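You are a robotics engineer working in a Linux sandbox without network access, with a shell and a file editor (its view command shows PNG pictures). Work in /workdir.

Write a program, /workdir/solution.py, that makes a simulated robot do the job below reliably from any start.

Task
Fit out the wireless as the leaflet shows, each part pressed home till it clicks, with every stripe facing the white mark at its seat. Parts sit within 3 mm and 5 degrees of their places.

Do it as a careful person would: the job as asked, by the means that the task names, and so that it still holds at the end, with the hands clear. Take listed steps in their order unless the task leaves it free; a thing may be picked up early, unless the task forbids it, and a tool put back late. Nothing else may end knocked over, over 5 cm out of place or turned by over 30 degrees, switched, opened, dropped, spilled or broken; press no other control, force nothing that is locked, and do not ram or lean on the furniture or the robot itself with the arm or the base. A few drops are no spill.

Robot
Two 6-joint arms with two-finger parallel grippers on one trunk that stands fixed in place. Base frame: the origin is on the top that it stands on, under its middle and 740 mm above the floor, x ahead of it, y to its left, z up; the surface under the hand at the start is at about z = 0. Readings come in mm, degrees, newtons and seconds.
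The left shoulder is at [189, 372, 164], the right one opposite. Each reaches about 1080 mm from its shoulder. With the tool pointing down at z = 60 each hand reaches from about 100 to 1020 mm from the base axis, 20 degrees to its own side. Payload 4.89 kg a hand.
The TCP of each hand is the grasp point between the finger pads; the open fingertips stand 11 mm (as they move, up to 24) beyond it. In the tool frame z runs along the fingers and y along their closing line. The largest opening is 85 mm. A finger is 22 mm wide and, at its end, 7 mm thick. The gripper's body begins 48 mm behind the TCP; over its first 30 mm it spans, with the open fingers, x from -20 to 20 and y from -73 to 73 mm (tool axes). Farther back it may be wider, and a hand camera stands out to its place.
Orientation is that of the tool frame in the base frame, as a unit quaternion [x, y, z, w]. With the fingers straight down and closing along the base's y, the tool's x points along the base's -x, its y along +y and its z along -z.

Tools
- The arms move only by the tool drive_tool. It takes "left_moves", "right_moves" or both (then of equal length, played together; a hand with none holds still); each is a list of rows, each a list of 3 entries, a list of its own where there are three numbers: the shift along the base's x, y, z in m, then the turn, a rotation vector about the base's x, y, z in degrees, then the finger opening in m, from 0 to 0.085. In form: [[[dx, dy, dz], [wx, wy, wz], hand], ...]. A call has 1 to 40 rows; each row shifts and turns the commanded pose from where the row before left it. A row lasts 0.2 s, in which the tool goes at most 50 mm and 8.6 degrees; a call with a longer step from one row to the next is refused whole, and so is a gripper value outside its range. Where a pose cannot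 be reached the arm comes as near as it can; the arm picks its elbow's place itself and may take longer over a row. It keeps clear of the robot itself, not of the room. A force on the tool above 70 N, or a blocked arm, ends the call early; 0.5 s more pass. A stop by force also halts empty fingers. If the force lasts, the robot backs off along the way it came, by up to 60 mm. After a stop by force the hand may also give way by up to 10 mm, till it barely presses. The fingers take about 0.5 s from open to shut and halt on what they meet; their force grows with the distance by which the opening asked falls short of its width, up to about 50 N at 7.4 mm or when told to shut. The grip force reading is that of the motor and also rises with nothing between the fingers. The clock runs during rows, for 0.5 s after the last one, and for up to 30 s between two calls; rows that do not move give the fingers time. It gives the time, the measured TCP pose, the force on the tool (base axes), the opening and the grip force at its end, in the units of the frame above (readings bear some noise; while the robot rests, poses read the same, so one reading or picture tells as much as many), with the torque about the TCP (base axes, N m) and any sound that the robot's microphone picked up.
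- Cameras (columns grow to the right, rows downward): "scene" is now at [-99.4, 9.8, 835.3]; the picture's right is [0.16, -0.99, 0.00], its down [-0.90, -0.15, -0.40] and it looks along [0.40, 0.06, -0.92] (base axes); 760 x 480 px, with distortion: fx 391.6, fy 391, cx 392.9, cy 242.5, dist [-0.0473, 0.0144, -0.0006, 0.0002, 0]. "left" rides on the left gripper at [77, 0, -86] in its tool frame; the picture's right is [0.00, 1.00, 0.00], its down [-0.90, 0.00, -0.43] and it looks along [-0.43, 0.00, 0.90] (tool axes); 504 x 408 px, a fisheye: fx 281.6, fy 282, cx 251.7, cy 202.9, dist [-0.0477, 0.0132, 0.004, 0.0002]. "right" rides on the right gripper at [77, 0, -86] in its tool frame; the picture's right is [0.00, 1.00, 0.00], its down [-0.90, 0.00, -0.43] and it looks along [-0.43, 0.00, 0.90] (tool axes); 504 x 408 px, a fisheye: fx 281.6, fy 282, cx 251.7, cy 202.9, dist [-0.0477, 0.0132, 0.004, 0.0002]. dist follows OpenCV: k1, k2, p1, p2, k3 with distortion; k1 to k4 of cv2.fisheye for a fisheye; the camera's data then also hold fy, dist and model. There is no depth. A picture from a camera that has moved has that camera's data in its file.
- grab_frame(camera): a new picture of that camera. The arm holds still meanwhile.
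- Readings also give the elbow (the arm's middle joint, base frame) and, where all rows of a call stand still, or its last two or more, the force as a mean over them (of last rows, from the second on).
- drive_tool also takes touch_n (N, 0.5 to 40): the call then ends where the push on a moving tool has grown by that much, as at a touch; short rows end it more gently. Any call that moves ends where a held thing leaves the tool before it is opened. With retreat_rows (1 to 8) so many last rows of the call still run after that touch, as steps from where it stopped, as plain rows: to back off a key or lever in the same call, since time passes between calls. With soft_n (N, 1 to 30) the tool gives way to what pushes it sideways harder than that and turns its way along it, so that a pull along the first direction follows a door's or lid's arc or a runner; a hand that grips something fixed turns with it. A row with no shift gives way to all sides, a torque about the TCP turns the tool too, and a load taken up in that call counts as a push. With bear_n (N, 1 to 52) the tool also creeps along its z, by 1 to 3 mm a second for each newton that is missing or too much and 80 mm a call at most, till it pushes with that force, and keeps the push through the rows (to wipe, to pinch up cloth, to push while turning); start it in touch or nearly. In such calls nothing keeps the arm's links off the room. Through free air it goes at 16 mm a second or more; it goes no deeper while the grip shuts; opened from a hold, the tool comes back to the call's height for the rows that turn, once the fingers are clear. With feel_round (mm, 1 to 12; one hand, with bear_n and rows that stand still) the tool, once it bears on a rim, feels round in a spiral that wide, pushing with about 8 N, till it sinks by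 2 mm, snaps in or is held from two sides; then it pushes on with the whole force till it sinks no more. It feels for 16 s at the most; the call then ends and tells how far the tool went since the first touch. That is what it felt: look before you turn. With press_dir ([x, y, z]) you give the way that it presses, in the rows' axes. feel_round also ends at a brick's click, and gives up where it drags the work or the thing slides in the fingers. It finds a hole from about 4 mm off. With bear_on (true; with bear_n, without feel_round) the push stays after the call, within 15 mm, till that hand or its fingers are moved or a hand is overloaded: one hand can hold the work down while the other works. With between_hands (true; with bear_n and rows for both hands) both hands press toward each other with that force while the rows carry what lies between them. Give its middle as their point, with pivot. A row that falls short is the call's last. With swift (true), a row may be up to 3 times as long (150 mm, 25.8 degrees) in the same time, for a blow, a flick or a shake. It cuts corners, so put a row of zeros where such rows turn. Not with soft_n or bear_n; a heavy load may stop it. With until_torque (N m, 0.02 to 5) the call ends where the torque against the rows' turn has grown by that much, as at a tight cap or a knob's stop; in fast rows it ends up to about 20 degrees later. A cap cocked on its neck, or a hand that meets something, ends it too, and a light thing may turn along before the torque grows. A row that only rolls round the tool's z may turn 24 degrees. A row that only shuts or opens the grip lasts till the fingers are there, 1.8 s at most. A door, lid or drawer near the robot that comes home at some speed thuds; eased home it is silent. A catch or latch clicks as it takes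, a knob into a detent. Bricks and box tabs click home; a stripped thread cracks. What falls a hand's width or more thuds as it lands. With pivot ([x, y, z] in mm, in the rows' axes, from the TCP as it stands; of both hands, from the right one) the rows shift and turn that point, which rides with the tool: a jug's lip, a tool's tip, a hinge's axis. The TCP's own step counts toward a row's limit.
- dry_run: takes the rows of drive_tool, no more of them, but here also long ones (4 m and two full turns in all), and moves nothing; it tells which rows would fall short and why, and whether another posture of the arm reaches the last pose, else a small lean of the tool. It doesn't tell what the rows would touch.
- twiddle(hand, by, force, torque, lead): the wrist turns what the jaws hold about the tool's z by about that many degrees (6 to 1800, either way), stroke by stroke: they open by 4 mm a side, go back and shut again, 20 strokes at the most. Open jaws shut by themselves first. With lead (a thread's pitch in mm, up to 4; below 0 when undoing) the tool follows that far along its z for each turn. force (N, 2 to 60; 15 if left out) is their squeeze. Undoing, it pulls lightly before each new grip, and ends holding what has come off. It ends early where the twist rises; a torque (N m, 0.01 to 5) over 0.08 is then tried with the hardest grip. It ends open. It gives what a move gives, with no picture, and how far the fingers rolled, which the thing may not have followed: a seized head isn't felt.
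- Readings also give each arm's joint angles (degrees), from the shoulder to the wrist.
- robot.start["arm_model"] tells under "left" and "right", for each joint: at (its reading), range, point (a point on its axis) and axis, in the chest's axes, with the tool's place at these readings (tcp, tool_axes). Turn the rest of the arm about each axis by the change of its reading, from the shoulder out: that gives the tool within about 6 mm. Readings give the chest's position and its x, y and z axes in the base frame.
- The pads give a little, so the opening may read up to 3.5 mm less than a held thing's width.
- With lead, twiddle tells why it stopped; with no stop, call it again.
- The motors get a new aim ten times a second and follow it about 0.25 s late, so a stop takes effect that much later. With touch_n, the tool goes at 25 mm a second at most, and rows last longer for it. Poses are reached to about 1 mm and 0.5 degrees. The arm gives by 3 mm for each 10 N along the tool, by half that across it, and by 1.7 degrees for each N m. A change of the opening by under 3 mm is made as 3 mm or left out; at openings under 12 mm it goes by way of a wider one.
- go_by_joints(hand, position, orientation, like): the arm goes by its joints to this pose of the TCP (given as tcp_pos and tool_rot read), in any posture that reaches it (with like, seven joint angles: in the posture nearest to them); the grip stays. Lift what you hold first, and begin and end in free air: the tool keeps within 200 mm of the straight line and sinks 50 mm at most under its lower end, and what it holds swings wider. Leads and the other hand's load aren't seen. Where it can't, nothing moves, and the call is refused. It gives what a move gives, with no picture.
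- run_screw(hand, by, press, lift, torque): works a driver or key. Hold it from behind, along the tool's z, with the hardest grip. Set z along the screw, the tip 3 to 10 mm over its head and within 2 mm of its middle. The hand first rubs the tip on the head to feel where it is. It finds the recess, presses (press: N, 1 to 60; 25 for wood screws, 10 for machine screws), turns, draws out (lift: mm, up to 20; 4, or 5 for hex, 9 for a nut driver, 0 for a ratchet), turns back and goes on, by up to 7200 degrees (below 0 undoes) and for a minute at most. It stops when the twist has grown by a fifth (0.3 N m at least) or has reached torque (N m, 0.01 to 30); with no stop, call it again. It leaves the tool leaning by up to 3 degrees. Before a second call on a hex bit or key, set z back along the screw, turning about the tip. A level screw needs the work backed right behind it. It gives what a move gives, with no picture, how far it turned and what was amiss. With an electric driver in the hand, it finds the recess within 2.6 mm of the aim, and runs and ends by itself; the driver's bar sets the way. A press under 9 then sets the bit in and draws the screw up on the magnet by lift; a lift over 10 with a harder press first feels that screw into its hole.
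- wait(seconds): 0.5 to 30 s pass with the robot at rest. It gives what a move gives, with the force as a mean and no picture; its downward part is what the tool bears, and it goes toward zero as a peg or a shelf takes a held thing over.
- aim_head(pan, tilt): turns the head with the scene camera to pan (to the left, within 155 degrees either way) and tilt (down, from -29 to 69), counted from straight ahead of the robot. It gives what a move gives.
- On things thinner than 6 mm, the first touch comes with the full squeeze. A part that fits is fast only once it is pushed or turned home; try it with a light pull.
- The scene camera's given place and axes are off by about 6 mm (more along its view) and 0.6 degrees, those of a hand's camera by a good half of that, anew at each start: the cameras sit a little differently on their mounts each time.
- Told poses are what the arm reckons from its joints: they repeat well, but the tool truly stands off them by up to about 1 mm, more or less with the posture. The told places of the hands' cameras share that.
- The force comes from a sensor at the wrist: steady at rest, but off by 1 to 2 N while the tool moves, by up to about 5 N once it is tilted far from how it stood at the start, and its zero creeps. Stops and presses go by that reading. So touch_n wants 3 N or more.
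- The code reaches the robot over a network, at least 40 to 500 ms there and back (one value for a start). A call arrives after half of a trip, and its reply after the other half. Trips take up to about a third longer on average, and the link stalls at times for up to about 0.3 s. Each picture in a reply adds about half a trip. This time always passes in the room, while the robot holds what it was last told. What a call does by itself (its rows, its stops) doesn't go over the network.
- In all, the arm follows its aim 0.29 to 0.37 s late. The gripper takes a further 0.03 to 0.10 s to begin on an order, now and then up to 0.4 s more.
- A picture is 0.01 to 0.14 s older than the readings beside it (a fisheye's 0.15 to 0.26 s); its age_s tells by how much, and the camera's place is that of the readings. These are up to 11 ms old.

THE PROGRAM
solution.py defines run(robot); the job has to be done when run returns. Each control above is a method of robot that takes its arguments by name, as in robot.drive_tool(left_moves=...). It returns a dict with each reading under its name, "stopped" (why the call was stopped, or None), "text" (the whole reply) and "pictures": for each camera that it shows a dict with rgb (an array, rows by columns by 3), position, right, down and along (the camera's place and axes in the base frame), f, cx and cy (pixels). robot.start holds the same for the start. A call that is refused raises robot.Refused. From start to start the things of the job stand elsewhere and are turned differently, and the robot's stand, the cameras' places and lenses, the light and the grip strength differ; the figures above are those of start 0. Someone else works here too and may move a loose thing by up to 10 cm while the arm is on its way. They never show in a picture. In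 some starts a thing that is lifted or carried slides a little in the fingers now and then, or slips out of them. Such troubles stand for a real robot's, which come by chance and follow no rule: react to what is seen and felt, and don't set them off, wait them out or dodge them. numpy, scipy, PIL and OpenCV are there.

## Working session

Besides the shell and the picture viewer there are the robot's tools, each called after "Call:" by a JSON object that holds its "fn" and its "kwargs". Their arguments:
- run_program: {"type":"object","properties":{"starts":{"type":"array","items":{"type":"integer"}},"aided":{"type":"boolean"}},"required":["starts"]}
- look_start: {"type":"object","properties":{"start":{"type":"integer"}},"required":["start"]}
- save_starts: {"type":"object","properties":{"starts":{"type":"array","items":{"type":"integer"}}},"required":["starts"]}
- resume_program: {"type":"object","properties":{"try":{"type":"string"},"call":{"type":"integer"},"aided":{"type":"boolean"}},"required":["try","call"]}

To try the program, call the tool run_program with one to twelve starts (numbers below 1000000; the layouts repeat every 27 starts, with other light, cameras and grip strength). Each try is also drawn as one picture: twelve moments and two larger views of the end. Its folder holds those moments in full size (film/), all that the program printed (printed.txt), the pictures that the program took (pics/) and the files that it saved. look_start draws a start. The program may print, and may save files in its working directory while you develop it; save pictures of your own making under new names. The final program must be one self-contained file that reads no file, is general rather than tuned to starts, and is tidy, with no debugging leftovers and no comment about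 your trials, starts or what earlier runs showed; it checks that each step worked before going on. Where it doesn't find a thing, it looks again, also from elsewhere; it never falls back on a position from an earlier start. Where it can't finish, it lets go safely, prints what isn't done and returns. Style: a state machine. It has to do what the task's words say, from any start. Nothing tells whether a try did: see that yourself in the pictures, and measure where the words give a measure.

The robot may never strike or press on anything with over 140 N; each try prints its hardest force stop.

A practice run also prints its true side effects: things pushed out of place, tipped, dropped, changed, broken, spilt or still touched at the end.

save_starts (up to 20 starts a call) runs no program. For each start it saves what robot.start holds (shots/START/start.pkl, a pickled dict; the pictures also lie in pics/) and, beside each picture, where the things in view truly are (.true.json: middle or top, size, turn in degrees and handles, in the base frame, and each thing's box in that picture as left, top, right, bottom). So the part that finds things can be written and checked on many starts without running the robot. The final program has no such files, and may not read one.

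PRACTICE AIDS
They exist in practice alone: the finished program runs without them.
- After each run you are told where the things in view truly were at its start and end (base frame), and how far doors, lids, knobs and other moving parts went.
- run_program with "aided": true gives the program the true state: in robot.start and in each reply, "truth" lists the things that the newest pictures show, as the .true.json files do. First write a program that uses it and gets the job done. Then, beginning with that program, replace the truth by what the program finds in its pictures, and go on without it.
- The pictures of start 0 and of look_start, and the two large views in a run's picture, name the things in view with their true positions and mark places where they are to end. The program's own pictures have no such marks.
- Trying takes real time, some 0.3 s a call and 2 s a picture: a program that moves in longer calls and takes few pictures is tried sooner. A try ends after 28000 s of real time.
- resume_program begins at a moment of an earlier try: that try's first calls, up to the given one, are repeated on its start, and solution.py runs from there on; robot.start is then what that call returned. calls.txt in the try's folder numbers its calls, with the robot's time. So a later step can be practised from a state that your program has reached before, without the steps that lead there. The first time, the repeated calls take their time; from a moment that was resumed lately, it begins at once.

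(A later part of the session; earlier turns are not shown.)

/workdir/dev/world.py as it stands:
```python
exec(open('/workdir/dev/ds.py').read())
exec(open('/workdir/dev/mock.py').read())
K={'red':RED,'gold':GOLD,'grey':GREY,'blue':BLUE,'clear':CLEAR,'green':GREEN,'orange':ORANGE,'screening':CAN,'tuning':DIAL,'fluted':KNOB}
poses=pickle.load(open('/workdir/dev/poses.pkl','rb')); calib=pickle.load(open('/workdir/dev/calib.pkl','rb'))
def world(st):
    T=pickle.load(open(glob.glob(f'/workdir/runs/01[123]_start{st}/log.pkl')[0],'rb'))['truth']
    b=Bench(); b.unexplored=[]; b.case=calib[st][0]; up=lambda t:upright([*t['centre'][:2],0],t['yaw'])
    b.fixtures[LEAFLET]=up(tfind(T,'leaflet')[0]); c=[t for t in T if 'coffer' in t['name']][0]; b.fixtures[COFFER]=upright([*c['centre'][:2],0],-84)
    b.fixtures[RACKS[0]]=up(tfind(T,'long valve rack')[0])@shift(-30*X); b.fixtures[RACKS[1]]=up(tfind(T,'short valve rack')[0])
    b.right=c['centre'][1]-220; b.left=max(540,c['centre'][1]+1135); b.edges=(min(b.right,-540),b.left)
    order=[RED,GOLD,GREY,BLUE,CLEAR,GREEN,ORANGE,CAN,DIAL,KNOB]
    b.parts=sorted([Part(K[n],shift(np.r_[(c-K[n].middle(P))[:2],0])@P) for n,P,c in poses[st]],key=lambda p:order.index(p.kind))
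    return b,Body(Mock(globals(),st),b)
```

```bash
cd /workdir && python3 dev/coils.py 054 "{274:(308,97,9),276:(343,-186,-91)}"; ls runs | tail -12; cat src/j_grips.py
```

```text
274 green coil /402_left.json off [-3.7  1.8  4.7] stripe 1.0
274 orange coil 459_right.json off [-5.1  0.  -0.4] stripe -0.2
276 green coil 403_right.json off [ 2.1 -3.1  1.3] stripe 0.8
276 orange coil /459_left.json off [0.8 0.2 1.3] stripe -0.6
053_start268
053_start269
053_start270
053_start271
053_start272
053_start273
054_start274
054_start275
054_start276
055_start275
056_start275
057_start275


# ---------------------------------------------------------------- choosing grips and places

APPROACH = 70.0  # the straight way along the fingers to a grip
RELEASE = 8.0  # how much the fingers open to let a seated part go
NUDGING = 14.0  # the opening with which the fingers slide a part along the bench
ALL_ROUND = spins(range(0, 360, 6))


@dataclass
class Grip:
    """A way to hold a part: the tool's pose in the part's frame, and the hand's opening on the way there."""
    tool: np.ndarray
    width: float
    opening: float
    cost: float = 0.0
    stroke: np.ndarray = None  # if the fingers only touch the part: the way that they are to slide it


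def cross_grip(kind, height, side, flip=False, pitch=0.0, depth=10.0):
    """The fingers come from this side of the part and reach past its axis by depth."""
    width = kind.width_at(height - 10, height + 10)
    tips = frame(Z * height, -heading(side), Z if flip else -Z) @ turn(Y * pitch) @ shift(Z * depth)
    tool = tips @ shift(-Z * fingertip(width))
    return Grip(tool, width, width + 22, 4 * flip + 0.25 * abs(pitch) + 1.6 * (10 - depth))


def top_grip(kind, roll, pitch=0.0):
    """The fingers come from the part's top; a pitch turns the hand about the middle of what they hold."""
    width = kind.width_at(kind.hold - 22, kind.hold + 12)
    tool = frame(Z * (kind.hold - 16), -Z, heading(roll)) @ turn(Y * pitch) @ shift(-Z * (16 + 0.15 * abs(pitch)))
    return Grip(tool, width, width + 20, 0.8 * abs(pitch))


def foot_height(kind):
    """Where a part is best held crosswise."""
    return 23.0 if kind.plugs else 17.0


@lru_cache(3)
def pick_grips(kind, top_free, balanced=False):
    """The grips for a part that rests on the bench; with top_free, those that leave its top to the other hand.

    They favour its foot; without top_free, or if balanced, its middle.
    """
    if kind.lies:
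        best, grips = foot_height(kind) if top_free and not balanced else kind.length / 2, []
        heights = np.arange(foot_height(kind) - 6, kind.hold - 36, 6) if top_free else np.arange(15, kind.hold - 4, 8)
        sides, pitches = (0, -12, 12, -24, 24), (0, -15, 15, -30, 30, -45, 45)
        for height, side, *rest in itertools.product(heights, sides, (False, True), pitches, (10, 5)):
            grips.append(cross_grip(kind, height, side, *rest))
            grips[-1].cost += 0.4 * abs(side) + (0.6 if top_free else 0.15) * abs(height - best)
    else:
        grips = [top_grip(kind, roll, pitch) for roll in range(0, 360, 10) for pitch in (0, -12, 12, -24, 24, -36, 36)]
    return with_openings(grips)


def with_openings(grips):
    """Each of the grips, with the hand opened wide and, for tight places, less so."""
    spares = [(22, 0, 0), (12, 0, 4), (12, -3, 6), (12, 3, 6), (6, 0, 10)]  # opening beyond the width, offset, cost
    return [Grip(grip.tool @ shift(Y * aside), grip.width, grip.width + spare, grip.cost + cost)
            for grip in grips for spare, aside, cost in spares]


def landings(kind, held):
    """Poses at the origin in which a held part can be set down, the best first; if need be it touches with an edge."""
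    for slope in (0, -12, 12, -24, 24, -36, 36) if kind.lies else (0, -15, -30, -42, kind.side_lean - 90):
        poses = kind.resting(0, 0, 0, slope) @ ALL_ROUND
        yield poses[np.argmin((poses @ inverse(held))[:, 2, 2])]


def stray_grips(kind):
    """Grips from one side on a part that may rest in any way: across it or, if it is short, from end to end."""
    heights = [SKIRT / 2] if kind is DIAL else kind.length / 2 + np.array([0, -4, 4])
    for height, *rest in itertools.product(heights, (False, True), range(-90, 91, 15), (10, 5, 2)):
        yield cross_grip(kind, height, 0, *rest)
    for x, depth in itertools.product((Y, -Y), (6, 1, -4)) if not kind.lies else ():
        tool = frame(Z * kind.length / 2, -X, x) @ shift(Z * (depth - fingertip(kind.length)))
        yield Grip(tool, kind.length, kind.length + 22, 6 - depth)


def from_all_sides(grips):
    return with_openings([replace(grip, tool=spin @ grip.tool) for grip in grips for spin in ALL_ROUND[::3]])


def turning_grips(part):
    """The grips on a toppled part with which the hand can set it down turned toward its usual rest."""
    kind, grips = part.kind, []
    for grip in stray_grips(kind):
        for landing in landings(kind, inverse(grip.tool)):
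            tool, left = landing @ grip.tool, kind.askew(landing)
            lowest = bounds(place_balls(tool, hand_balls(grip.width)))[0][0, 2]
            if left < kind.askew(part.pose) - 40 and lowest > 1.5 and angle_between(tool[:3, 2], -Z) < 50:
                grips.append(replace(grip, cost=grip.cost + left))
                break
    return from_all_sides(grips)


@lru_cache(1)
def freeing_grips(kind):
    """Grips that only serve to bring a part out of a tight place."""
    return from_all_sides(stray_grips(kind))


def plan_pick(arms, bench, part, grips, useful=None, least_gap=2.0, favoured=None):
    """The arm and the grip that take a resting part best, or None; useful(arm, grip) may rule some out."""
    tools = part.pose @ np.array([grip.tool for grip in grips])
    solids = bench.solids(but=[part])
    floor, others, own = solids[:1], solids[1:], part.kind.solids(part.pose)
    options = [(arm, arm.reach(tools, APPROACH)) for arm in arms]
    costs = [grip.cost - 4 * (grip is favoured) for grip in grips]
    costs = np.concatenate([arm.travel_cost(q) / 100 + costs for arm, q in options])
    order = np.argsort(costs)[:np.isfinite(costs).sum()]
    best_cost, best = np.inf, None
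    for begin in range(0, len(order), 200):
        batch = order[begin:begin + 200]
        if costs[batch[0]] > best_cost:
            break
        chosen = batch % len(grips)
        opened = np.array([hand_balls(grips[i].opening) for i in chosen])
        shut = np.array([hand_balls(grips[i].width) for i in chosen])
        for balls in (opened, shut):
            balls[..., :3] = balls[..., :3] @ tools[chosen, :3, :3].transpose(0, 2, 1) + tools[chosen, None, :3, 3]
        gap = np.minimum(solid_gap(opened, others, 12.0), solid_gap(opened, own, 12.0) + 4)
        good = (gap > least_gap) & (solid_gap(shut, floor) > 1.5)
        for i, (arm, q) in enumerate(options):
            tried = good & (batch // len(grips) == i)
            if tried.any():
                good[tried] = arm.spare_room(arm.balls(q[chosen[tried]], hand_balls(0)), solids) > 0
        total = np.where(good, costs[batch] + 0.5 * np.maximum(9 - gap, 0) ** 2, np.inf)
        for k in np.argsort(total):
            if total[k] >= best_cost:
                break
            (arm, _), grip = options[batch[k] // len(grips)], grips[chosen[k]]
            way = arm.reach(tools[chosen[k]] @ np.array([shift(-Z * back) for back in (0, 12, 30, APPROACH)]))
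            hand = hand_balls(grip.opening)
            if arm.fits(way, solids, min(least_gap, 1.0), hand).all():
                cost = total[k] + max(12 - arm.room_to_robot(arm.balls(way, hand)).min(), 0)
                if cost < best_cost and (not useful or useful(arm, grip)):
                    best_cost, best = cost, (arm, grip)
    return best


def fingers_behind(part, way):
    """Tool poses that stand on the bench behind a part, to push it this way, and the cost of each."""
    skin = place_balls(part.pose, part.kind.skin)[0, :, :3]
    slants = np.concatenate([[-Z]] + [leaning(lean, range(0, 360, 45)) for lean in (20, 40)])
    tools = np.array([frame(0 * Z, slant, heading(roll)) for slant in slants for roll in range(0, 360, 45)])
    tools = tools @ shift(-Z * fingertip(NUDGING))
    tools[:, 2, 3] += skin[:, 2].min() + 6 - bounds(place_balls(tools, hand_balls(NUDGING)))[0][:, 2]
    behind = upright(part.middle * [1, 1, 0] + way * (np.min((skin - part.middle) @ way) - 22), bearing(way))
    return [(tool, 2 * abs(aside)) for aside in (0, -7, 7, -14, 14) for tool in behind @ shift(Y * aside) @ tools]


def fingers_astride(part):
    """Tool poses that rest astride a lying part, to draw it lengthwise, and the cost of each."""
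    kind = part.kind
    heights = np.linspace(24 if kind.plugs else 10, min(kind.crown, kind.hold) - 10, 4)
    for height, x, pitch in itertools.product(heights, (Z, -Z), range(-60, 61, 15)):
        rise = np.sqrt(kind.radius_at(height) ** 2 - NUDGING ** 2 / 4) + 11 * np.sin(np.radians(abs(pitch)))
        tips = part.pose @ frame(Z * height + X * rise, -X, x) @ turn(Y * pitch)
        yield tips @ shift(-Z * fingertip(NUDGING)), 0.2 * abs(pitch)


def nudges(bench, part):
    """Ways to slide a part out of a tight place; those that free it most, and lengthwise, cost least."""
    skin, solids = place_balls(part.pose, part.kind.skin)[0], bench.solids(but=[part])[1:] + bench.beyond + TRUNK
    for angle, far in itertools.product(range(0, 360, 15), (60, 100)):
        way = heading(bearing(part.pose[:3, 2]) + angle)
        gaps = solid_gap(place_balls([shift(way * done) for done in np.arange(0, far + 1, 10)], skin), solids)
        if gaps.min() > min(gaps[0], 8) - 4 and gaps[-1] > gaps[0] and part.middle[0] + far * way[0] > 30:
            lengthwise = abs(way @ part.pose[:3, 2])
            for tool, cost in [*fingers_behind(part, way), *(fingers_astride(part) if lengthwise > 0.98 else ())]:
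                yield Grip(inverse(part.pose) @ tool, NUDGING, NUDGING, cost - gaps[-1] - 30 * lengthwise, way * far)


def plan_nudge(arms, bench, part):
    """The arm and the nudge that bring a part out of a tight place best, or None."""
    solids, options = bench.solids(but=[part]), list(nudges(bench, part))

    def goes_through(arm, nudge):
        tools = np.array([shift(share * nudge.stroke) for share in np.linspace(0, 1, 9)]) @ part.pose @ nudge.tool
        q = arm.reach(np.concatenate([tools, tools[-1:] @ shift(-Z * APPROACH)]))
        return arm.fits(q, solids, 1.0, hand_balls(NUDGING)).all()

    return plan_pick(arms, bench, part, options, goes_through) if options else None


def seat_costs(arm, bench, tools, width, hover, least_gap):
    """The cost of each of the tool poses over a seat; infinite where the arm can't come down to it from the hover."""
    solids, hand = bench.solids(), hand_balls(width + RELEASE)
    q = [arm.reach(shift(Z * height) @ tools) for height in (0, hover / 3, hover)]
    good = np.abs(q[0] - q[2]).max(1) < 60
    for postures in q:
        good[good] = ~np.isnan(postures[good, 0])
        if good.any():
            good[good] = arm.fits(postures[good], solids, least_gap, hand)
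    costs = np.full(len(tools), np.inf)
    if good.any():
        gap = solid_gap(place_balls(tools[good], hand), solids, 15.0)
        costs[good] = arm.travel_cost(q[2][good]) + 60 * (15 - gap)
    return costs


def meeting_poses(bench, upper):
    """Poses in mid-air for a part whose top leans toward the upper arm, and what speaks against each."""
    places = np.array(list(itertools.product((230, 310, 390), range(-300, 301, 100), (120, 180, 250))), float)
    places = places[solid_gap(np.insert(places, 3, 0, 1)[:, None], bench.solids(), 99.0) > 65]
    axes = np.concatenate([-leaning(lean, upper.side * np.array([50, 70, 90, 115, 140])) for lean in (30, 45, 60)])
    turns = (np.array([frame(0 * Z, axis) for axis in axes])[:, None] @ spins(range(0, 360, 20))).reshape(-1, 4, 4)
    poses = np.tile(turns, (len(places), 1, 1))
    poses[:, :3, 3] = np.repeat(places, len(turns), 0)
    over_case = case_solids(bench.case)[0].distance(poses[:, :3, 3] * [1, 1, 0]) < 50
    return poses, 2 * poses[:, 2, 3] + 500 * over_case + 5 * np.abs(angle_between(poses[:, :3, 2], Z) - 45)


def plan_pass(giver, bench, held, grips, upper):
    """Ways to pass a part on: its pose in mid-air and the taker's grip, the best first."""
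    taker, solids = giver.other, bench.solids()
    giving = place_balls(inverse(held), np.concatenate([hand_balls(giver.width), hand_balls(giver.width + 22)]))
    backs = np.array([shift(-Z * back) for back in (0, 20, 45)])
    gaps = [ball_gap(place_balls(grip.tool @ backs, hand_balls(grip.opening)), giving).min() for grip in grips]
    grips = [(grip, 30 * grip.cost + 60 * max(12 - gap, 0)) for grip, gap in zip(grips, gaps) if gap > 3]
    if not grips:
        return
    poses, costs = meeting_poses(bench, upper)
    tools = poses @ inverse(held)
    q = giver.reach(tools, APPROACH)
    keep = ~np.isnan(q[:, 0]) & (tools[:, 2, 2] < -0.4)
    poses, q, costs = poses[keep], q[keep], costs[keep] + giver.travel_cost(q[keep])
    taking = np.concatenate([taker.reach(poses @ grip.tool, APPROACH) for grip, _ in grips])
    total = np.concatenate([costs + cost for _, cost in grips]) + taker.travel_cost(taking)
    total[np.concatenate([poses @ grip.tool for grip, _ in grips])[:, 2, 2] > -0.4] = np.inf
    hand, apart = hand_balls(grips[0][0].opening), ARMS_GAP + max(giver.caution, taker.caution)

    def test(batch):
        gives, takes = q[batch % len(q)], taking[batch]
        good = giver.fits(gives, solids, TRANSIT_GAP) & taker.fits(takes, solids, TRANSIT_GAP, hand)
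        if good.any():
            a, b = giver.balls(gives[good]), taker.balls(takes[good], hand)
            backed = [arm.reach(tool_poses(arm.hand, at[good]) @ shift(-Z * APPROACH))
                      for arm, at in ((giver, gives), (taker, takes))]
            good[good] = ((np.minimum(ball_gap(a[:, :ALL_LINKS], b), ball_gap(a, b[:, :ALL_LINKS])) > apart)
                          & giver.fits(backed[0], solids, 15) & taker.fits(backed[1], solids, 15, hand))
        return good

    for i in in_order(total, test, 4000):
        yield poses[i % len(q)], grips[i // len(q)][0]


def free_places(bench, old_place):
    """Upright poses on the most open stretches of wood, turned all ways; not at the old place or by a shoulder."""
    places = np.insert(grid(np.arange(200, 481, 35), np.arange(-450, 451, 35), 20).reshape(-1, 1, 3), 3, 0, 2)
    room = solid_gap(places, bench.solids()[1:] + [cylinder(shift(old_place), -200, 200, 1)], 110.0)
    costs = 0.05 * np.abs(places[:, 0, 1]) - room - 0.5 * solid_gap(places, TRUNK, 220.0)
    return np.array([upright([x, y, 0], yaw) for x, y, *_ in places[np.argsort(costs)[:12], 0]
                     for yaw in range(0, 360, 30)])


def plan_resting(arm, bench, kind, held, old_place):
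    """Poses on free wood where the arm can lay a part down, the best first; if toppled, with its top to the robot."""
    places, solids, hand = free_places(bench, old_place), bench.solids(), hand_balls(arm.width + 16)
    for landing in landings(kind, held):
        poses = places @ landing
        tools = poses @ inverse(held)
        q, backed = arm.reach(tools, APPROACH), arm.reach(tools @ shift(-Z * APPROACH))
        gaps = solid_gap(place_balls(tools, np.concatenate([hand, arm.load])), solids[1:], 50.0)
        q[gaps < 10] = np.nan
        costs = arm.travel_cost(q) - 40 * gaps + 3000 * (kind.askew(landing) > TOPPLED) * poses[:, 0, 2]
        for i in in_order(costs, lambda k: arm.fits(q[k], solids, 1.0, hand) & arm.fits(backed[k], solids, 10, hand)):
            yield poses[i]
```

View /workdir/v/a.png

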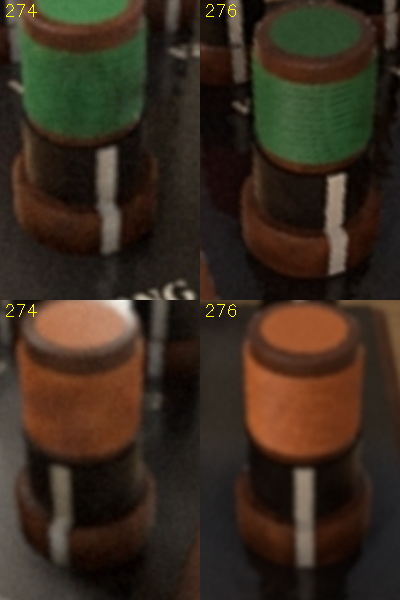

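```bash
cd /workdir && tail -30 runs/057_start275/printed.txt; cat dev/force_275.txt; sed -n 1,80p dev/nearfoot.py; grep -n "TRUNK\b" src/*.py | head; ls runs/057_start275 runs/057_start275/pics | head -60
```

```text
Not done: orange coil at MEDIUM
end 1404.0 cpu 175 MB 259
s = pickle.load(open('/workdir/dev/state275.pkl', 'rb')); b = job.bench
b.unexplored = []; b.case = s['case']; b.right, b.left, b.back = s['room']; b.edges = s['edges']; b.beyond = [Solid(*x) for x in s['beyond']]
b.fixtures = {t: p for t, p in zip((LEAFLET, COFFER, *RACKS), s['fixtures']) if p is not None}
for i, (p, pose) in enumerate(zip(b.parts, s['parts'])):
    if i < 6: p.seat = STEPS[i].seat
    else: p.pose = pose
for a in job.body.arms: a.camera.correction = s['corr'][a.hand]; a.opening = a.width
job.lookout.prints = [Landmark(**p) for p in s['prints']]
job.done, job.to_do = list(STEPS[:6]), [STEPS[6]]
def start(self): return self.plan_ahead
Job.start = start
_fin = Job.finish
def fin(self, _fin=_fin):
    self.done += STEPS[7:]; return _fin(self)
Job.finish = fin
"""nearfoot.py secs seed: parts moved to within 30 mm of the trunk; which ways of freeing them there are"""
import sys
_a=sys.argv[1:]; sys.argv=sys.argv[:1]
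exec(open('/workdir/dev/world.py').read())
import collections
rng=np.random.default_rng(int(_a[1])); res=collections.Counter(); t0=time.time(); W={}
def end_grips(kind):
    ends=[(BASE_LOW if kind.plugs else 0,1),(min(kind.crown,kind.hold) if kind.plugs else kind.length,-1)]
    for (end,inward),inset,flip,pitch,depth in itertools.product(ends,(8,3),(False,True),range(-60,61,15),(8,3)):
        yield cross_grip(kind,end+inward*inset,0,flip,pitch,depth)
todo=[(5,6,ORANGE.resting(123,-505,26))] if _a[1]=='1' else []; bad=[]
while time.time()-t0<float(_a[0]):
    st,k,pose=todo.pop() if todo else (int(rng.integers(27)),int(rng.integers(12)),None)
    if st not in W: W[st]=world(st)
    b,body=W[st]; job=Job(body.robot); job.bench,job.body=b,body; part=b.parts[k]; keep=[(p.pose,p.seat) for p in b.parts]
    if pose is None:
        m=part.middle+heading(rng.uniform(0,360))*rng.uniform(50,100); pose=part.kind.resting(m[0],m[1],rng.uniform(0,360))
        skin=place_balls(pose,part.kind.skin)
        if solid_gap(skin,TRUNK)[0]>32 or solid_gap(skin,b.solids(but=[part])[1:]+TRUNK)[0]<6 or m[0]<20: continue
    for a in body.arms: b.make_room_for(a.balls()[0])
    for a in body.arms: a.find_stop([s for step in STEPS for s in step.kind.solids(b.case@step.seat)])
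    for i in range(k): b.parts[i].pose,b.parts[i].seat=None,STEPS[i].seat
    part.mouth_known=True; part.pose=pose; job.step,job.part=STEPS[k],part
    try: job.plan_pick(); res['grip']+=1
    except Lost:
        r=''; bad.append((st,k,pose))
        for MODE in 'pd':
            part.pose=pose; plan=plan_nudge(body.arms,b,part)
            if plan:
                part.pose=shift(plan[1].stroke)@pose
                r+=MODE.upper() if plan_pick(body.arms,b,part,pick_grips(part.kind,False)) else MODE
        part.pose=pose
        if part.kind.lies and plan_pick(body.arms,b,part,from_all_sides(end_grips(part.kind))): r+='E'
        res[r]+=1; print(st,part.kind.name,part.middle[:2].round(),round(solid_gap(place_balls(pose,part.kind.skin),TRUNK)[0]),r,flush=True)
    for p,(a,s) in zip(b.parts,keep): p.pose,p.seat=a,s
print(dict(res)); pickle.dump(bad,open(f'/tmp/foot{_a[1]}.pkl','wb'))
src/c_arm.py:198:TRUNK = column("left") + column("right") + MAST
src/e_motion.py:374:                good &= solid_gap(sight, TRUNK + self.bench.tall_things()) > 0
src/i_bench.py:162:        chart.erase(self.things(but=wanted) + TRUNK + self.beyond + list(blank), 1.0)
src/j_grips.py:168:    skin, solids = place_balls(part.pose, part.kind.skin)[0], bench.solids(but=[part])[1:] + bench.beyond + TRUNK
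src/j_grips.py:256:    costs = 0.05 * np.abs(places[:, 0, 1]) - room - 0.5 * solid_gap(places, TRUNK, 220.0)
src/k_lookout.py:118:        things = bench.things(but=[part]) + TRUNK
src/l_hands.py:108:    clutter = solid_gap(np.insert(behind, 3, 0, 2), bench.solids()[1:] + TRUNK, 50.0)
runs/057_start275:
calls.txt
film
film.png
log.pkl
pics
printed.txt
snaps.pkl
solution.py
trace.txt

runs/057_start275/pics:
469_right.json
469_right.png
470_left.json
470_left.png
471_right.json
471_right.png
474_right.json
474_right.png
476_right.json
476_right.png
479_right.json
479_right.png
480_left.json
480_left.png
481_right.json
481_right.png
483_left.json
483_left.png
486_left.json
486_left.png
488_right.json
488_right.png
490_right.json
490_right.png
492_left.json
492_left.png
494_left.json
494_left.png
496_left.json
496_left.png
498_right.json
498_right.png
500_right.json
500_right.png
502_left.json
502_left.png
504_right.json
504_right.png
507_right.json
507_right.png
509_right.json
509_right.png
518_right.json
518_right.png
520_right.json
520_right.png
522_right.json
522_right.png
```

```bash
cd /workdir && cat src/c_arm.py; sed -n 120,290p src/m_job.py
```

```text
# ---------------------------------------------------------------- the robot's body

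SHOULDER = np.array([60.0, -420.0, 164.0])  # of the right arm; the left is its mirror image
UPPER_ARM, FOREARM, WRIST_SIDE, WRIST_LINK, TOOL_LENGTH = 425.0, 392.0, 134.0, 100.0, 242.0
JOINT_LOW = np.array([-120.0, -70.0, 12.0, -60.0, 16.0, -172.0])
JOINT_HIGH = np.array([120.0, 95.0, 161.0, 230.0, 164.0, 172.0])
JOINT_TRAVEL = np.array([9.0, 10.0, 7.0, 4.0, 4.0, 1.6])  # mm that a degree moves the arm
FULLY_OPEN = 85.0


def mirror(hand, poses):
    flip = np.array([1.0, -1.0 if hand == "left" else 1.0, 1.0, 1.0])
    return poses * flip[:, None] * flip


def arm_chain(q):
    """Joint places, the sideways axis and the tool poses of a right arm at angles q (n x 6)."""
    j1, j2, j3, j4, j5, j6 = np.radians(q).T[..., None]
    out = np.cos(j1) * X + np.sin(j1) * Y
    side = np.cos(j1) * Y - np.sin(j1) * X
    pitch = j2 + j3 - j4
    link = np.cos(pitch) * out - np.sin(pitch) * Z
    elbow = SHOULDER + UPPER_ARM * (np.sin(j2) * out + np.cos(j2) * Z)
    wrist = elbow + FOREARM * (np.sin(j2 + j3) * out + np.cos(j2 + j3) * Z)
    centre = wrist + WRIST_SIDE * side + WRIST_LINK * link
    z = np.cos(j5) * side - np.sin(j5) * (np.sin(pitch) * out + np.cos(pitch) * Z)
    x = -np.cos(j6) * link - np.sin(j6) * np.cross(z, link)
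    poses = np.tile(np.eye(4), (len(q), 1, 1))
    poses[:, :3] = np.stack([x, np.cross(z, x), z, centre + TOOL_LENGTH * z], 2)
    return elbow, wrist, centre, side, poses


def tool_poses(hand, q):
    return mirror(hand, arm_chain(np.atleast_2d(q))[-1])


def joint_angles(hand, poses):
    """Elbow-up joint angles (n x 6) for tool poses; a row is NaN where there are none."""
    poses = mirror(hand, np.reshape(poses, (-1, 4, 4)))
    x, z = poses[:, :3, 0], poses[:, :3, 2]
    centre = poses[:, :3, 3] - TOOL_LENGTH * z - SHOULDER
    with np.errstate(invalid="ignore"):
        reach = np.sqrt(centre[:, 0] ** 2 + centre[:, 1] ** 2 - WRIST_SIDE ** 2)
        j1 = np.radians(wrap(bearing(centre))) - np.arctan2(WRIST_SIDE, reach)
        out = heading(np.degrees(j1))
        side = np.cross(Z, out)
        j5 = np.arccos(np.sum(z * side, 1))
        pitch = np.arctan2(-np.sum(z * out, 1), -z[:, 2])
        link = np.cos(pitch)[:, None] * out - np.sin(pitch)[:, None] * Z
        j6 = np.arctan2(-np.sum(x * np.cross(z, link), 1), -np.sum(x * link, 1))
        far, high = reach - WRIST_LINK * np.cos(pitch), centre[:, 2] + WRIST_LINK * np.sin(pitch)
        j3 = np.arccos((far ** 2 + high ** 2 - UPPER_ARM ** 2 - FOREARM ** 2) / (2 * UPPER_ARM * FOREARM))
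        j2 = np.arctan2(far, high) - np.arctan2(FOREARM * np.sin(j3), UPPER_ARM + FOREARM * np.cos(j3))
    q = np.degrees(np.stack([j1, j2, j3, j2 + j3 - pitch, j5, j6], 1))
    q[~(np.all((q >= JOINT_LOW) & (q <= JOINT_HIGH), 1) & (reach > 40))] = np.nan
    return q


def beads(a, b, count, radius):
    """Balls (x, y, z, radius) in a row from a to b."""
    share = np.linspace(0, 1, count)[:, None]
    centres = np.asarray(a, float)[..., None, :] * (1 - share) + np.asarray(b, float)[..., None, :] * share
    return np.concatenate([centres, np.full(centres.shape[:-1] + (1,), radius)], -1)


def link_balls(hand, q):
    """Balls that fill the arm's links (n x k x 4); the first NEAR_LINKS end at the elbow."""
    elbow, wrist, centre, side, poses = arm_chain(np.atleast_2d(q))
    z = poses[:, :3, 2]
    balls = np.concatenate([
        beads(SHOULDER + 60 * side, SHOULDER + 158 * side, 3, 62),
        beads(SHOULDER + 138 * side, elbow + 138 * side, 10, 53),
        beads(elbow + 27 * side, elbow + 162 * side, 4, 60),
        beads(elbow + 7 * side, wrist + 7 * side, 10, 42),
        beads(wrist - 13 * side, wrist + (WRIST_SIDE + 8) * side, 5, 45),
        beads(wrist + WRIST_SIDE * side, centre, 4, 43),
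        beads(centre - 26 * z, centre + 100 * z, 5, 44)], 1)
    return balls * [1, -1 if hand == "left" else 1, 1, 1]


NEAR_LINKS, FAR_LINKS, ALL_LINKS = 13, 24, 41
FOREARM_BALLS = slice(17, 29)
PALM = 12  # so many of a hand's balls, the last, fill its body and its camera


def fingertip(width):
    """How far the fingertips stand beyond the TCP at this opening."""
    return 11.0 + np.sqrt(57.15 ** 2 - (width / 2 - 4.9) ** 2) - 43.04


@lru_cache(200)
def hand_balls(width):
    """Balls that fill the gripper and its camera, in the tool frame."""
    tip, inner = fingertip(width), width / 2
    knuckle = np.array([0, inner + 25.7, tip - 51])
    finger = [beads([x, inner + 3.5, tip - 3.5], [x, inner + 3.5, tip - 34], 6, 3.5) for x in (-7.8, -2.6, 2.6, 7.8)]
    for x in (-3.5, 3.5):
        finger.append(beads([x, inner + 8, tip - 11], [x, inner + 8, tip - 32], 4, 5.6))
        finger.append(beads([x, inner + 13, tip - 39], knuckle + 2 * x * X, 3, 6.5))
        finger.append(beads(knuckle + 2 * x * X, [2 * x, 62, -88], 5, 10.0))
        finger.append(beads([3 * x, inner + 10, tip - 46], [3 * x, 13, -75], 4, 8.0))
    finger = np.concatenate(finger)
    body = [beads([0, -28, -70], [0, 28, -70], 3, 22.0), beads([0, -45, -92], [0, 45, -92], 2, 20.0),
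            beads([0, 0, -104], [0, 0, -135], 2, 42.0), beads([42, 0, -135], [78, 0, -105], 3, 16.0),
            beads([80, 0, -96], [80, 0, -96], 1, 23.0), beads([-40, 0, -128], [-40, 0, -128], 1, 18.0)]
    return np.concatenate([finger, finger * [1, -1, 1, 1]] + body)


def place_balls(poses, balls):
    """Balls given in a frame, for each pose of that frame (n x k x 4)."""
    poses = np.reshape(poses, (-1, 4, 4))
    centres = balls[:, :3] @ poses[:, :3, :3].transpose(0, 2, 1) + poses[:, None, :3, 3]
    return np.concatenate([centres, np.broadcast_to(balls[:, 3:], centres.shape[:2] + (1,))], 2)


def bounds(balls):
    return (balls[..., :3] - balls[..., 3:]).min(-2), (balls[..., :3] + balls[..., 3:]).max(-2)


def near_balls(balls, others, far):
    """Those of the balls (n x k x 4) that come near the others in any of the n arrangements."""
    low, high = bounds(others)
    reach = balls[..., 3:] + far
    near = (balls[..., :3] > low[:, None] - reach) & (balls[..., :3] < high[:, None] + reach)
    return balls[:, near.all(2).any(0)]


def ball_gap(a, b, far=60.0):
    """The least gap (up to far) between two sets of balls (n x k x 4; n may be 1), for each n."""
    count = max(len(a), len(b))
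    a, b = near_balls(a, b, far), near_balls(b, a, far)
    gap = np.full(count, far)
    if a.size and b.size:
        a, b = (np.broadcast_to(c.astype(np.float32), (count,) + c.shape[1:]) for c in (a, b))
        size = max(1, 500000 // (a.shape[1] * b.shape[1]))
        for i in range(0, count, size):
            p, q = a[i:i + size], b[i:i + size]
            square = (np.sum(p[..., :3] ** 2, 2)[..., None] + np.sum(q[..., :3] ** 2, 2)[:, None]
                      - 2 * p[..., :3] @ q[..., :3].transpose(0, 2, 1))
            gap[i:i + size] = (np.sqrt(np.abs(square)) - p[..., 3:] - q[:, None, :, 3]).min((1, 2))
    return np.minimum(gap, far)


@dataclass
class Solid:
    """A box, or a cylinder along z, about the origin of its pose."""
    pose: np.ndarray
    half: tuple
    round: bool = False

    def distance(self, points):
        p = np.abs((points - self.pose[:3, 3]) @ self.pose[:3, :3])
        if self.round:
            p = np.stack([np.hypot(p[..., 0], p[..., 1]), p[..., 2]], -1) - self.half[1:]
        else:
            p = p - self.half
        return np.linalg.norm(np.maximum(p, 0), axis=-1) + np.minimum(p.max(-1), 0)

    def hides(self, eye, points):
        """Whether the box stands between the eye and the points."""
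        start = (points - self.pose[:3, 3]) @ self.pose[:3, :3]
        way = (eye - points) @ self.pose[:3, :3] + 1e-9
        middle, spread = -start / way, np.abs(self.half / way)
        enter, leave = (middle - spread).max(-1), (middle + spread).min(-1)
        return (enter < leave) & (leave > 0) & (enter < 1)


def box(pose, centre, size):
    return Solid(pose @ shift(centre), tuple(np.array(size) / 2))


def cylinder(pose, low, high, radius):
    return Solid(pose @ shift(Z * (low + high) / 2), (radius, radius, (high - low) / 2), True)


def solid_gap(balls, solids, far=60.0):
    """The least gap (up to far) between balls (n x k x 4) and solids, for each n."""
    gap = np.full(len(balls), far)
    low, high = bounds(balls)
    for solid in solids:
        centre, extent = solid.pose[:3, 3], np.abs(solid.pose[:3, :3]) @ solid.half
        near = np.all((low < centre + extent + far) & (high > centre - extent - far), 1)
        if near.any():
            gaps = solid.distance(balls[near, :, :3]) - balls[near, :, 3]
            gap[near] = np.minimum(gap[near], gaps.min(1))
    return gap


def column(hand):
    foot = shift([SHOULDER[0], SHOULDER[1] * (-1 if hand == "left" else 1), 0])
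    return [cylinder(foot, 0, 100, 76), cylinder(foot, 0, 240, 62)]


MAST = [cylinder(np.eye(4), 0, 30, 40), cylinder(frame([10, 0, 0], [-0.23, 0, 1]), 0, 880, 25),
        box(np.eye(4), [-125, 0, 850], [130, 100, 110])]
TRUNK = column("left") + column("right") + MAST
COLUMN_BALLS = np.concatenate([beads([60, y, 25], [60, y, 190], 7, 60) for y in (-420, 420)]
                              + [beads([15, 0, 30], [-60, 0, 400], 9, 38)])
            self.empty_places.append(cylinder(shift(self.last_seen), -30, 30, 25))
        self.part.pose = None

    def note_fall(self, point):
        """The part may have come to rest in any way, somewhere round this point."""
        self.part.pose = self.part.seat = self.hold = None
        self.last_seen, self.searches = point, 0
        self.fallen.add(self.part.kind)

    def search(self):
        """Looks for the part round where it was last seen, and after that all over the bench."""
        bench, lookout, self.searches = self.bench, self.lookout, self.searches + 1
        if self.searches % 2:
            target, area = np.append(self.last_seen[:2], PLATE), area_round(self.last_seen, 230)
            views = [lookout.view_of(target, [290])]
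            self.check_case(views[0])
            bench.find_parts_near(views[0], self.last_seen, 230, self.empty_places)
            views += lookout.views_round(target, 290) if self.part.kind in self.fallen else []
        else:
            self.raise_hands()
            views, area = lookout.tour(), WITHIN_REACH
            lookout.find_case_again()
            bench.find_fixtures(views, FIXTURES)
            bench.find_parts(views, area, bench.loose_parts(), self.empty_places)
            if self.part.pose is None:
                self.fallen.add(self.part.kind)
        if self.part.kind in self.fallen:
            lookout.find_fallen(self.part, views, area, self.empty_places)
        if not self.searches % 2:
            self.empty_places = []
            if self.part.pose is None:
                raise Trouble(f"the {self.part.kind.name} was not found")
        return self.approach

    def check_case(self, view):
        """Makes sure of the case's place. Returns whether it is where it was."""
        stayed = self.lookout.case_stayed(view, self.hold.kind.solids(self.hold.place) if self.hold else ())
        if not stayed:
            self.lookout.find_case_again()
        return stayed

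    # -- picking up

    @property
    def hover(self):
        """How far above its seat a part clears all that stands on the case."""
        tops = [part.seat[2, 3] + part.kind.length for part in self.bench.parts if part.seat is not None]
        return max(tops + [SOCKET_TOP + 20]) + 32 - self.step.foot[2]

    def seatings(self, arm, held, width, any_yaw, gap=2.0):
        """Tool poses that seat a part which is held so, and the cost of each."""
        tools = self.bench.case @ self.step.seat @ spins(range(0, 360, 10) if any_yaw else [0]) @ inverse(held)
        return tools, seat_costs(arm, self.bench, tools, width, self.hover, gap)

    def can_seat(self, arm, grip, any_yaw, gap=2.0):
        """Whether the arm can seat a part that it holds so, even if that turns out to be turned a little."""
        helds = inverse(grip.tool) @ spins([0] if any_yaw else [0, -6, 6])
        return all(np.isfinite(self.seatings(arm, held, grip.width, any_yaw, gap)[1]).any() for held in helds)

    def plan_pick(self):
        """An arm and a grip that lead on to the seat, or else ones that bring the part into the open."""
        part, kind, arms = self.part, self.part.kind, self.body.arms
        best = partial(plan_pick, bench=self.bench, part=part, favoured=self.grip)
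        if self.step.fetches or part.mouth_unknown or part.toppled:
            plan = None
        elif kind.lies:
            givers = [arm for arm in arms if self.can_seat(arm.other, top_grip(kind, 0), True)]
            plan = givers and best(givers, grips=pick_grips(kind, True, self.has_swung))
        else:
            seats, grips = partial(self.can_seat, any_yaw=not kind.striped), pick_grips(kind, True)
            plan = best(arms, grips=grips, useful=partial(seats, gap=6.0)) or best(arms, grips=grips, useful=seats)
        self.only_moving = not plan
        if plan:
            return plan
        usual = turning_grips(part) if part.toppled else pick_grips(kind, False)
        for freeing, gap in ((False, 2.0), (False, -1.5), (True, 2.0), (True, -1.5), (False, -5.0), (True, -5.0)):
            plan = best(arms, grips=freeing_grips(kind) if freeing else usual, least_gap=gap)
            if plan:
                return plan
        self.body.forget_shunned()
        self.gripless += 1
        raise (Lost if self.gripless % 2 else Wedged)(f"no grip on the {kind.name}")  # first it is looked at anew

    def go_over_part(self):
        """Brings a hand over the part, for the best grip to which there is a way."""
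        for _ in range(4):
            self.arm, self.grip = self.plan_pick()
            goal = self.part.pose @ self.grip.tool
            self.body.set_opening(self.arm, self.grip.opening)
            with contextlib.suppress(NoWay):
                return self.body.travel(self.arm, goal @ shift(-Z * APPROACH), rest=3, then=goal)
        raise NoWay(f"no free way to the {self.part.kind.name}")

    def approach(self):
        """Has a close look at the part from where its grip begins; in case of doubt, also from above."""
        bench, part = self.bench, self.part
        if part.pose is None:
            return self.search
        if part.mouth_unknown and not (self.step.fetches or part.astray):
            self.lookout.find_mouth(part)
        self.go_over_part()
        view = self.body.look(self.arm)
        if part not in bench.find_parts_near(view, part.middle) or not part.shows_in(view, SURELY):
            if part not in bench.find_parts_near(self.lookout.view_of(part.middle, [280]), part.middle):
                raise Lost(f"the {part.kind.name} is not where it was")
            self.go_over_part()
        return self.grasp

    def grasp(self):
        body, part, kind = self.body, self.part, self.part.kind
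        was_only_moving = self.only_moving
        arm, grip = self.plan_pick()
        goal = part.pose @ grip.tool
        above = goal @ shift(-Z * APPROACH)
        move, rotvec = np.linalg.norm(difference(arm.pose, above), axis=1)
        if arm is not self.arm or move > 45 or rotvec > 35 or self.only_moving > was_only_moving:
            self.moves += 1
            if self.moves > 3:
                self.moves = 0
                raise Trouble(f"the {kind.name} is seen at another place each time")
            return self.approach
        body.set_opening(arm, grip.opening)
        body.glide(arm, above)
        body.glide(arm, goal @ shift(-Z * 45), rest=1)
        if body.feel(arm, goal, 6) and np.linalg.norm(arm.pose[:3, 3] - goal[:3, 3]) > 3:
            self.miss(arm, goal, f"a finger met something beside the {kind.name}")
        self.hold = take(body, arm, kind, grip, not kind.lies)
        if self.hold is None:
            self.miss(arm, goal, f"the fingers missed the {kind.name}")
        if part.astray and body.feel(arm, goal @ shift(-Z * 20), 7):
            self.hold = None
            let_go(body, arm, 12)
            raise Lost(f"what was taken for the {kind.name} does not come up")
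        self.last_seen, part.pose = part.middle, None
        body.glide(arm, above, rest=3)
        if self.look_at_hold() < PLAINLY and kind.lies:
            body.glide(arm, shift(Z * 50) @ above)
            return self.find_in_hand
        return self.carry_on()

    def miss(self, arm, goal, why):
        """A grip has failed: it is not tried again, and each third time the part is looked for elsewhere."""
        arm.shunned.append(joint_angles(arm.hand, goal)[0])
        self.misses += 1
        raise Trouble(why) if self.misses % 3 else Lost(why)

    def nudge(self):
        """Slides a part on which there is no grip toward open wood, with the fingertips."""
        body, part = self.body, self.part
        plan = plan_nudge(body.arms, self.bench, part)
        if not plan:
            raise Lost(f"no room to slide the {part.kind.name} out")
        arm, nudge = plan
        goal = part.pose @ nudge.tool
        body.set_opening(arm, nudge.opening)
        body.travel(arm, goal @ shift(-Z * APPROACH), then=np.array([goal, shift(nudge.stroke) @ goal]))
        body.glide(arm, goal @ shift(-Z * 25), rest=1)
        body.feel(arm, goal @ shift(Z * 4), 4)
        print('  nudge', nudge.stroke, difference(goal, arm.pose)[0], arm.force, goal[:3, 1:].T.round(2).tolist())  # DEV
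        if np.linalg.norm(difference(arm.pose, goal)[0]) < 10:
            body.feel(arm, shift(nudge.stroke) @ arm.pose, 12)
        print('  nudged', difference(goal, arm.pose)[0], arm.force, body.stopped)  # DEV
        self.note_fall(part.middle + difference(goal, arm.pose)[0] * [1, 1, 0])
        body.glide(arm, arm.pose @ shift(-Z * APPROACH))
        return self.approach

    def carry_on(self):
        """The state that comes next for a part in the hand."""
        hold = self.hold
        if self.only_moving:
            return self.lay_down
```

```bash
cd /workdir && grep -n -i "nudg\|grip\|coil" runs/057_start275/trace.txt | head -60; tail -60 runs/057_start275/calls.txt | cut -c1-220
```

```text
3:[0s cpu1 #0] next_step orange coil
5:approach: no grip on the orange coil
13:approach: no grip on the orange coil
15:[972s cpu35 #18] nudge 
17:  nudge [88.81078967 45.96350332  0.        ] [1.39950604 0.35471407 0.87221709] [-0.7  0.8  3.3] [[-0.46, 0.89, -0.0], [-0.79, -0.41, -0.45], [164.4, -484.45, 47.73]]
18:  nudged [90.69950604 46.85471407  0.77221709] [-0.4  0.6  3.1] None
23:approach: no grip on the orange coil
29:approach: no grip on the orange coil
31:[1104s cpu76 #39] nudge 
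32:  nudge [-43.95221675 -40.8436365    0.        ] [-2.63595763  0.28619682 -2.63148687] [-1.2  1.3  1.7] [[-0.59, 0.63, 0.51], [-0.64, 0.02, -0.77], [185.94, -472.19, 34.43]]
34:  nudged [-36.83595763 -31.51380318  -3.23148687] [-0.8  0.6  1.5] None
39:approach: no grip on the orange coil
45:approach: no grip on the orange coil
47:[1235s cpu117 #58] nudge 
48:nudge: no room to slide the orange coil out
54:approach: no grip on the orange coil
61:approach: no grip on the orange coil
63:[1358s cpu158 #77] nudge 
64:nudge: no room to slide the orange coil out
70:approach: no grip on the orange coil
74:Not done: orange coil at MEDIUM
550 1222.4 s grab_frame
551 1233.4 s drive_tool
552 1234.9 s drive_tool
553 1239.7 s drive_tool
554 1241.2 s drive_tool
555 1245.2 s drive_tool
556 1245.3 s grab_frame
557 1248.4 s drive_tool
558 1248.5 s grab_frame
559 1253.9 s drive_tool
560 1254.0 s grab_frame
561 1260.7 s drive_tool
562 1260.8 s grab_frame
563 1265.9 s drive_tool
564 1266.0 s grab_frame
565 1275.0 s drive_tool
566 1276.6 s drive_tool
567 1278.1 s drive_tool
568 1278.2 s grab_frame
569 1278.4 s grab_frame
570 1282.2 s drive_tool
571 1282.3 s grab_frame
572 1288.3 s drive_tool
573 1288.4 s grab_frame
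574 1291.7 s drive_tool
575 1291.7 s grab_frame
576 1294.2 s drive_tool
577 1294.2 s grab_frame
578 1296.7 s drive_tool
579 1296.7 s grab_frame
580 1300.0 s drive_tool
581 1300.1 s grab_frame
582 1302.7 s drive_tool
583 1302.8 s grab_frame
584 1305.0 s drive_tool
585 1305.1 s grab_frame
586 1314.0 s drive_tool
587 1318.3 s drive_tool
588 1318.4 s grab_frame
589 1323.0 s drive_tool
590 1323.1 s grab_frame
591 1342.7 s drive_tool
592 1342.8 s grab_frame
593 1345.5 s drive_tool
594 1345.5 s grab_frame
595 1357.7 s drive_tool
596 1362.8 s drive_tool
597 1366.9 s drive_tool
598 1367.0 s grab_frame
599 1369.9 s drive_tool
600 1370.0 s grab_frame
601 1375.5 s drive_tool
602 1375.5 s grab_frame
603 1382.6 s drive_tool
604 1382.7 s grab_frame
605 1387.8 s drive_tool
606 1388.1 s grab_frame
607 1399.8 s drive_tool
608 1401.2 s drive_tool
609 1404.0 s drive_tool
```

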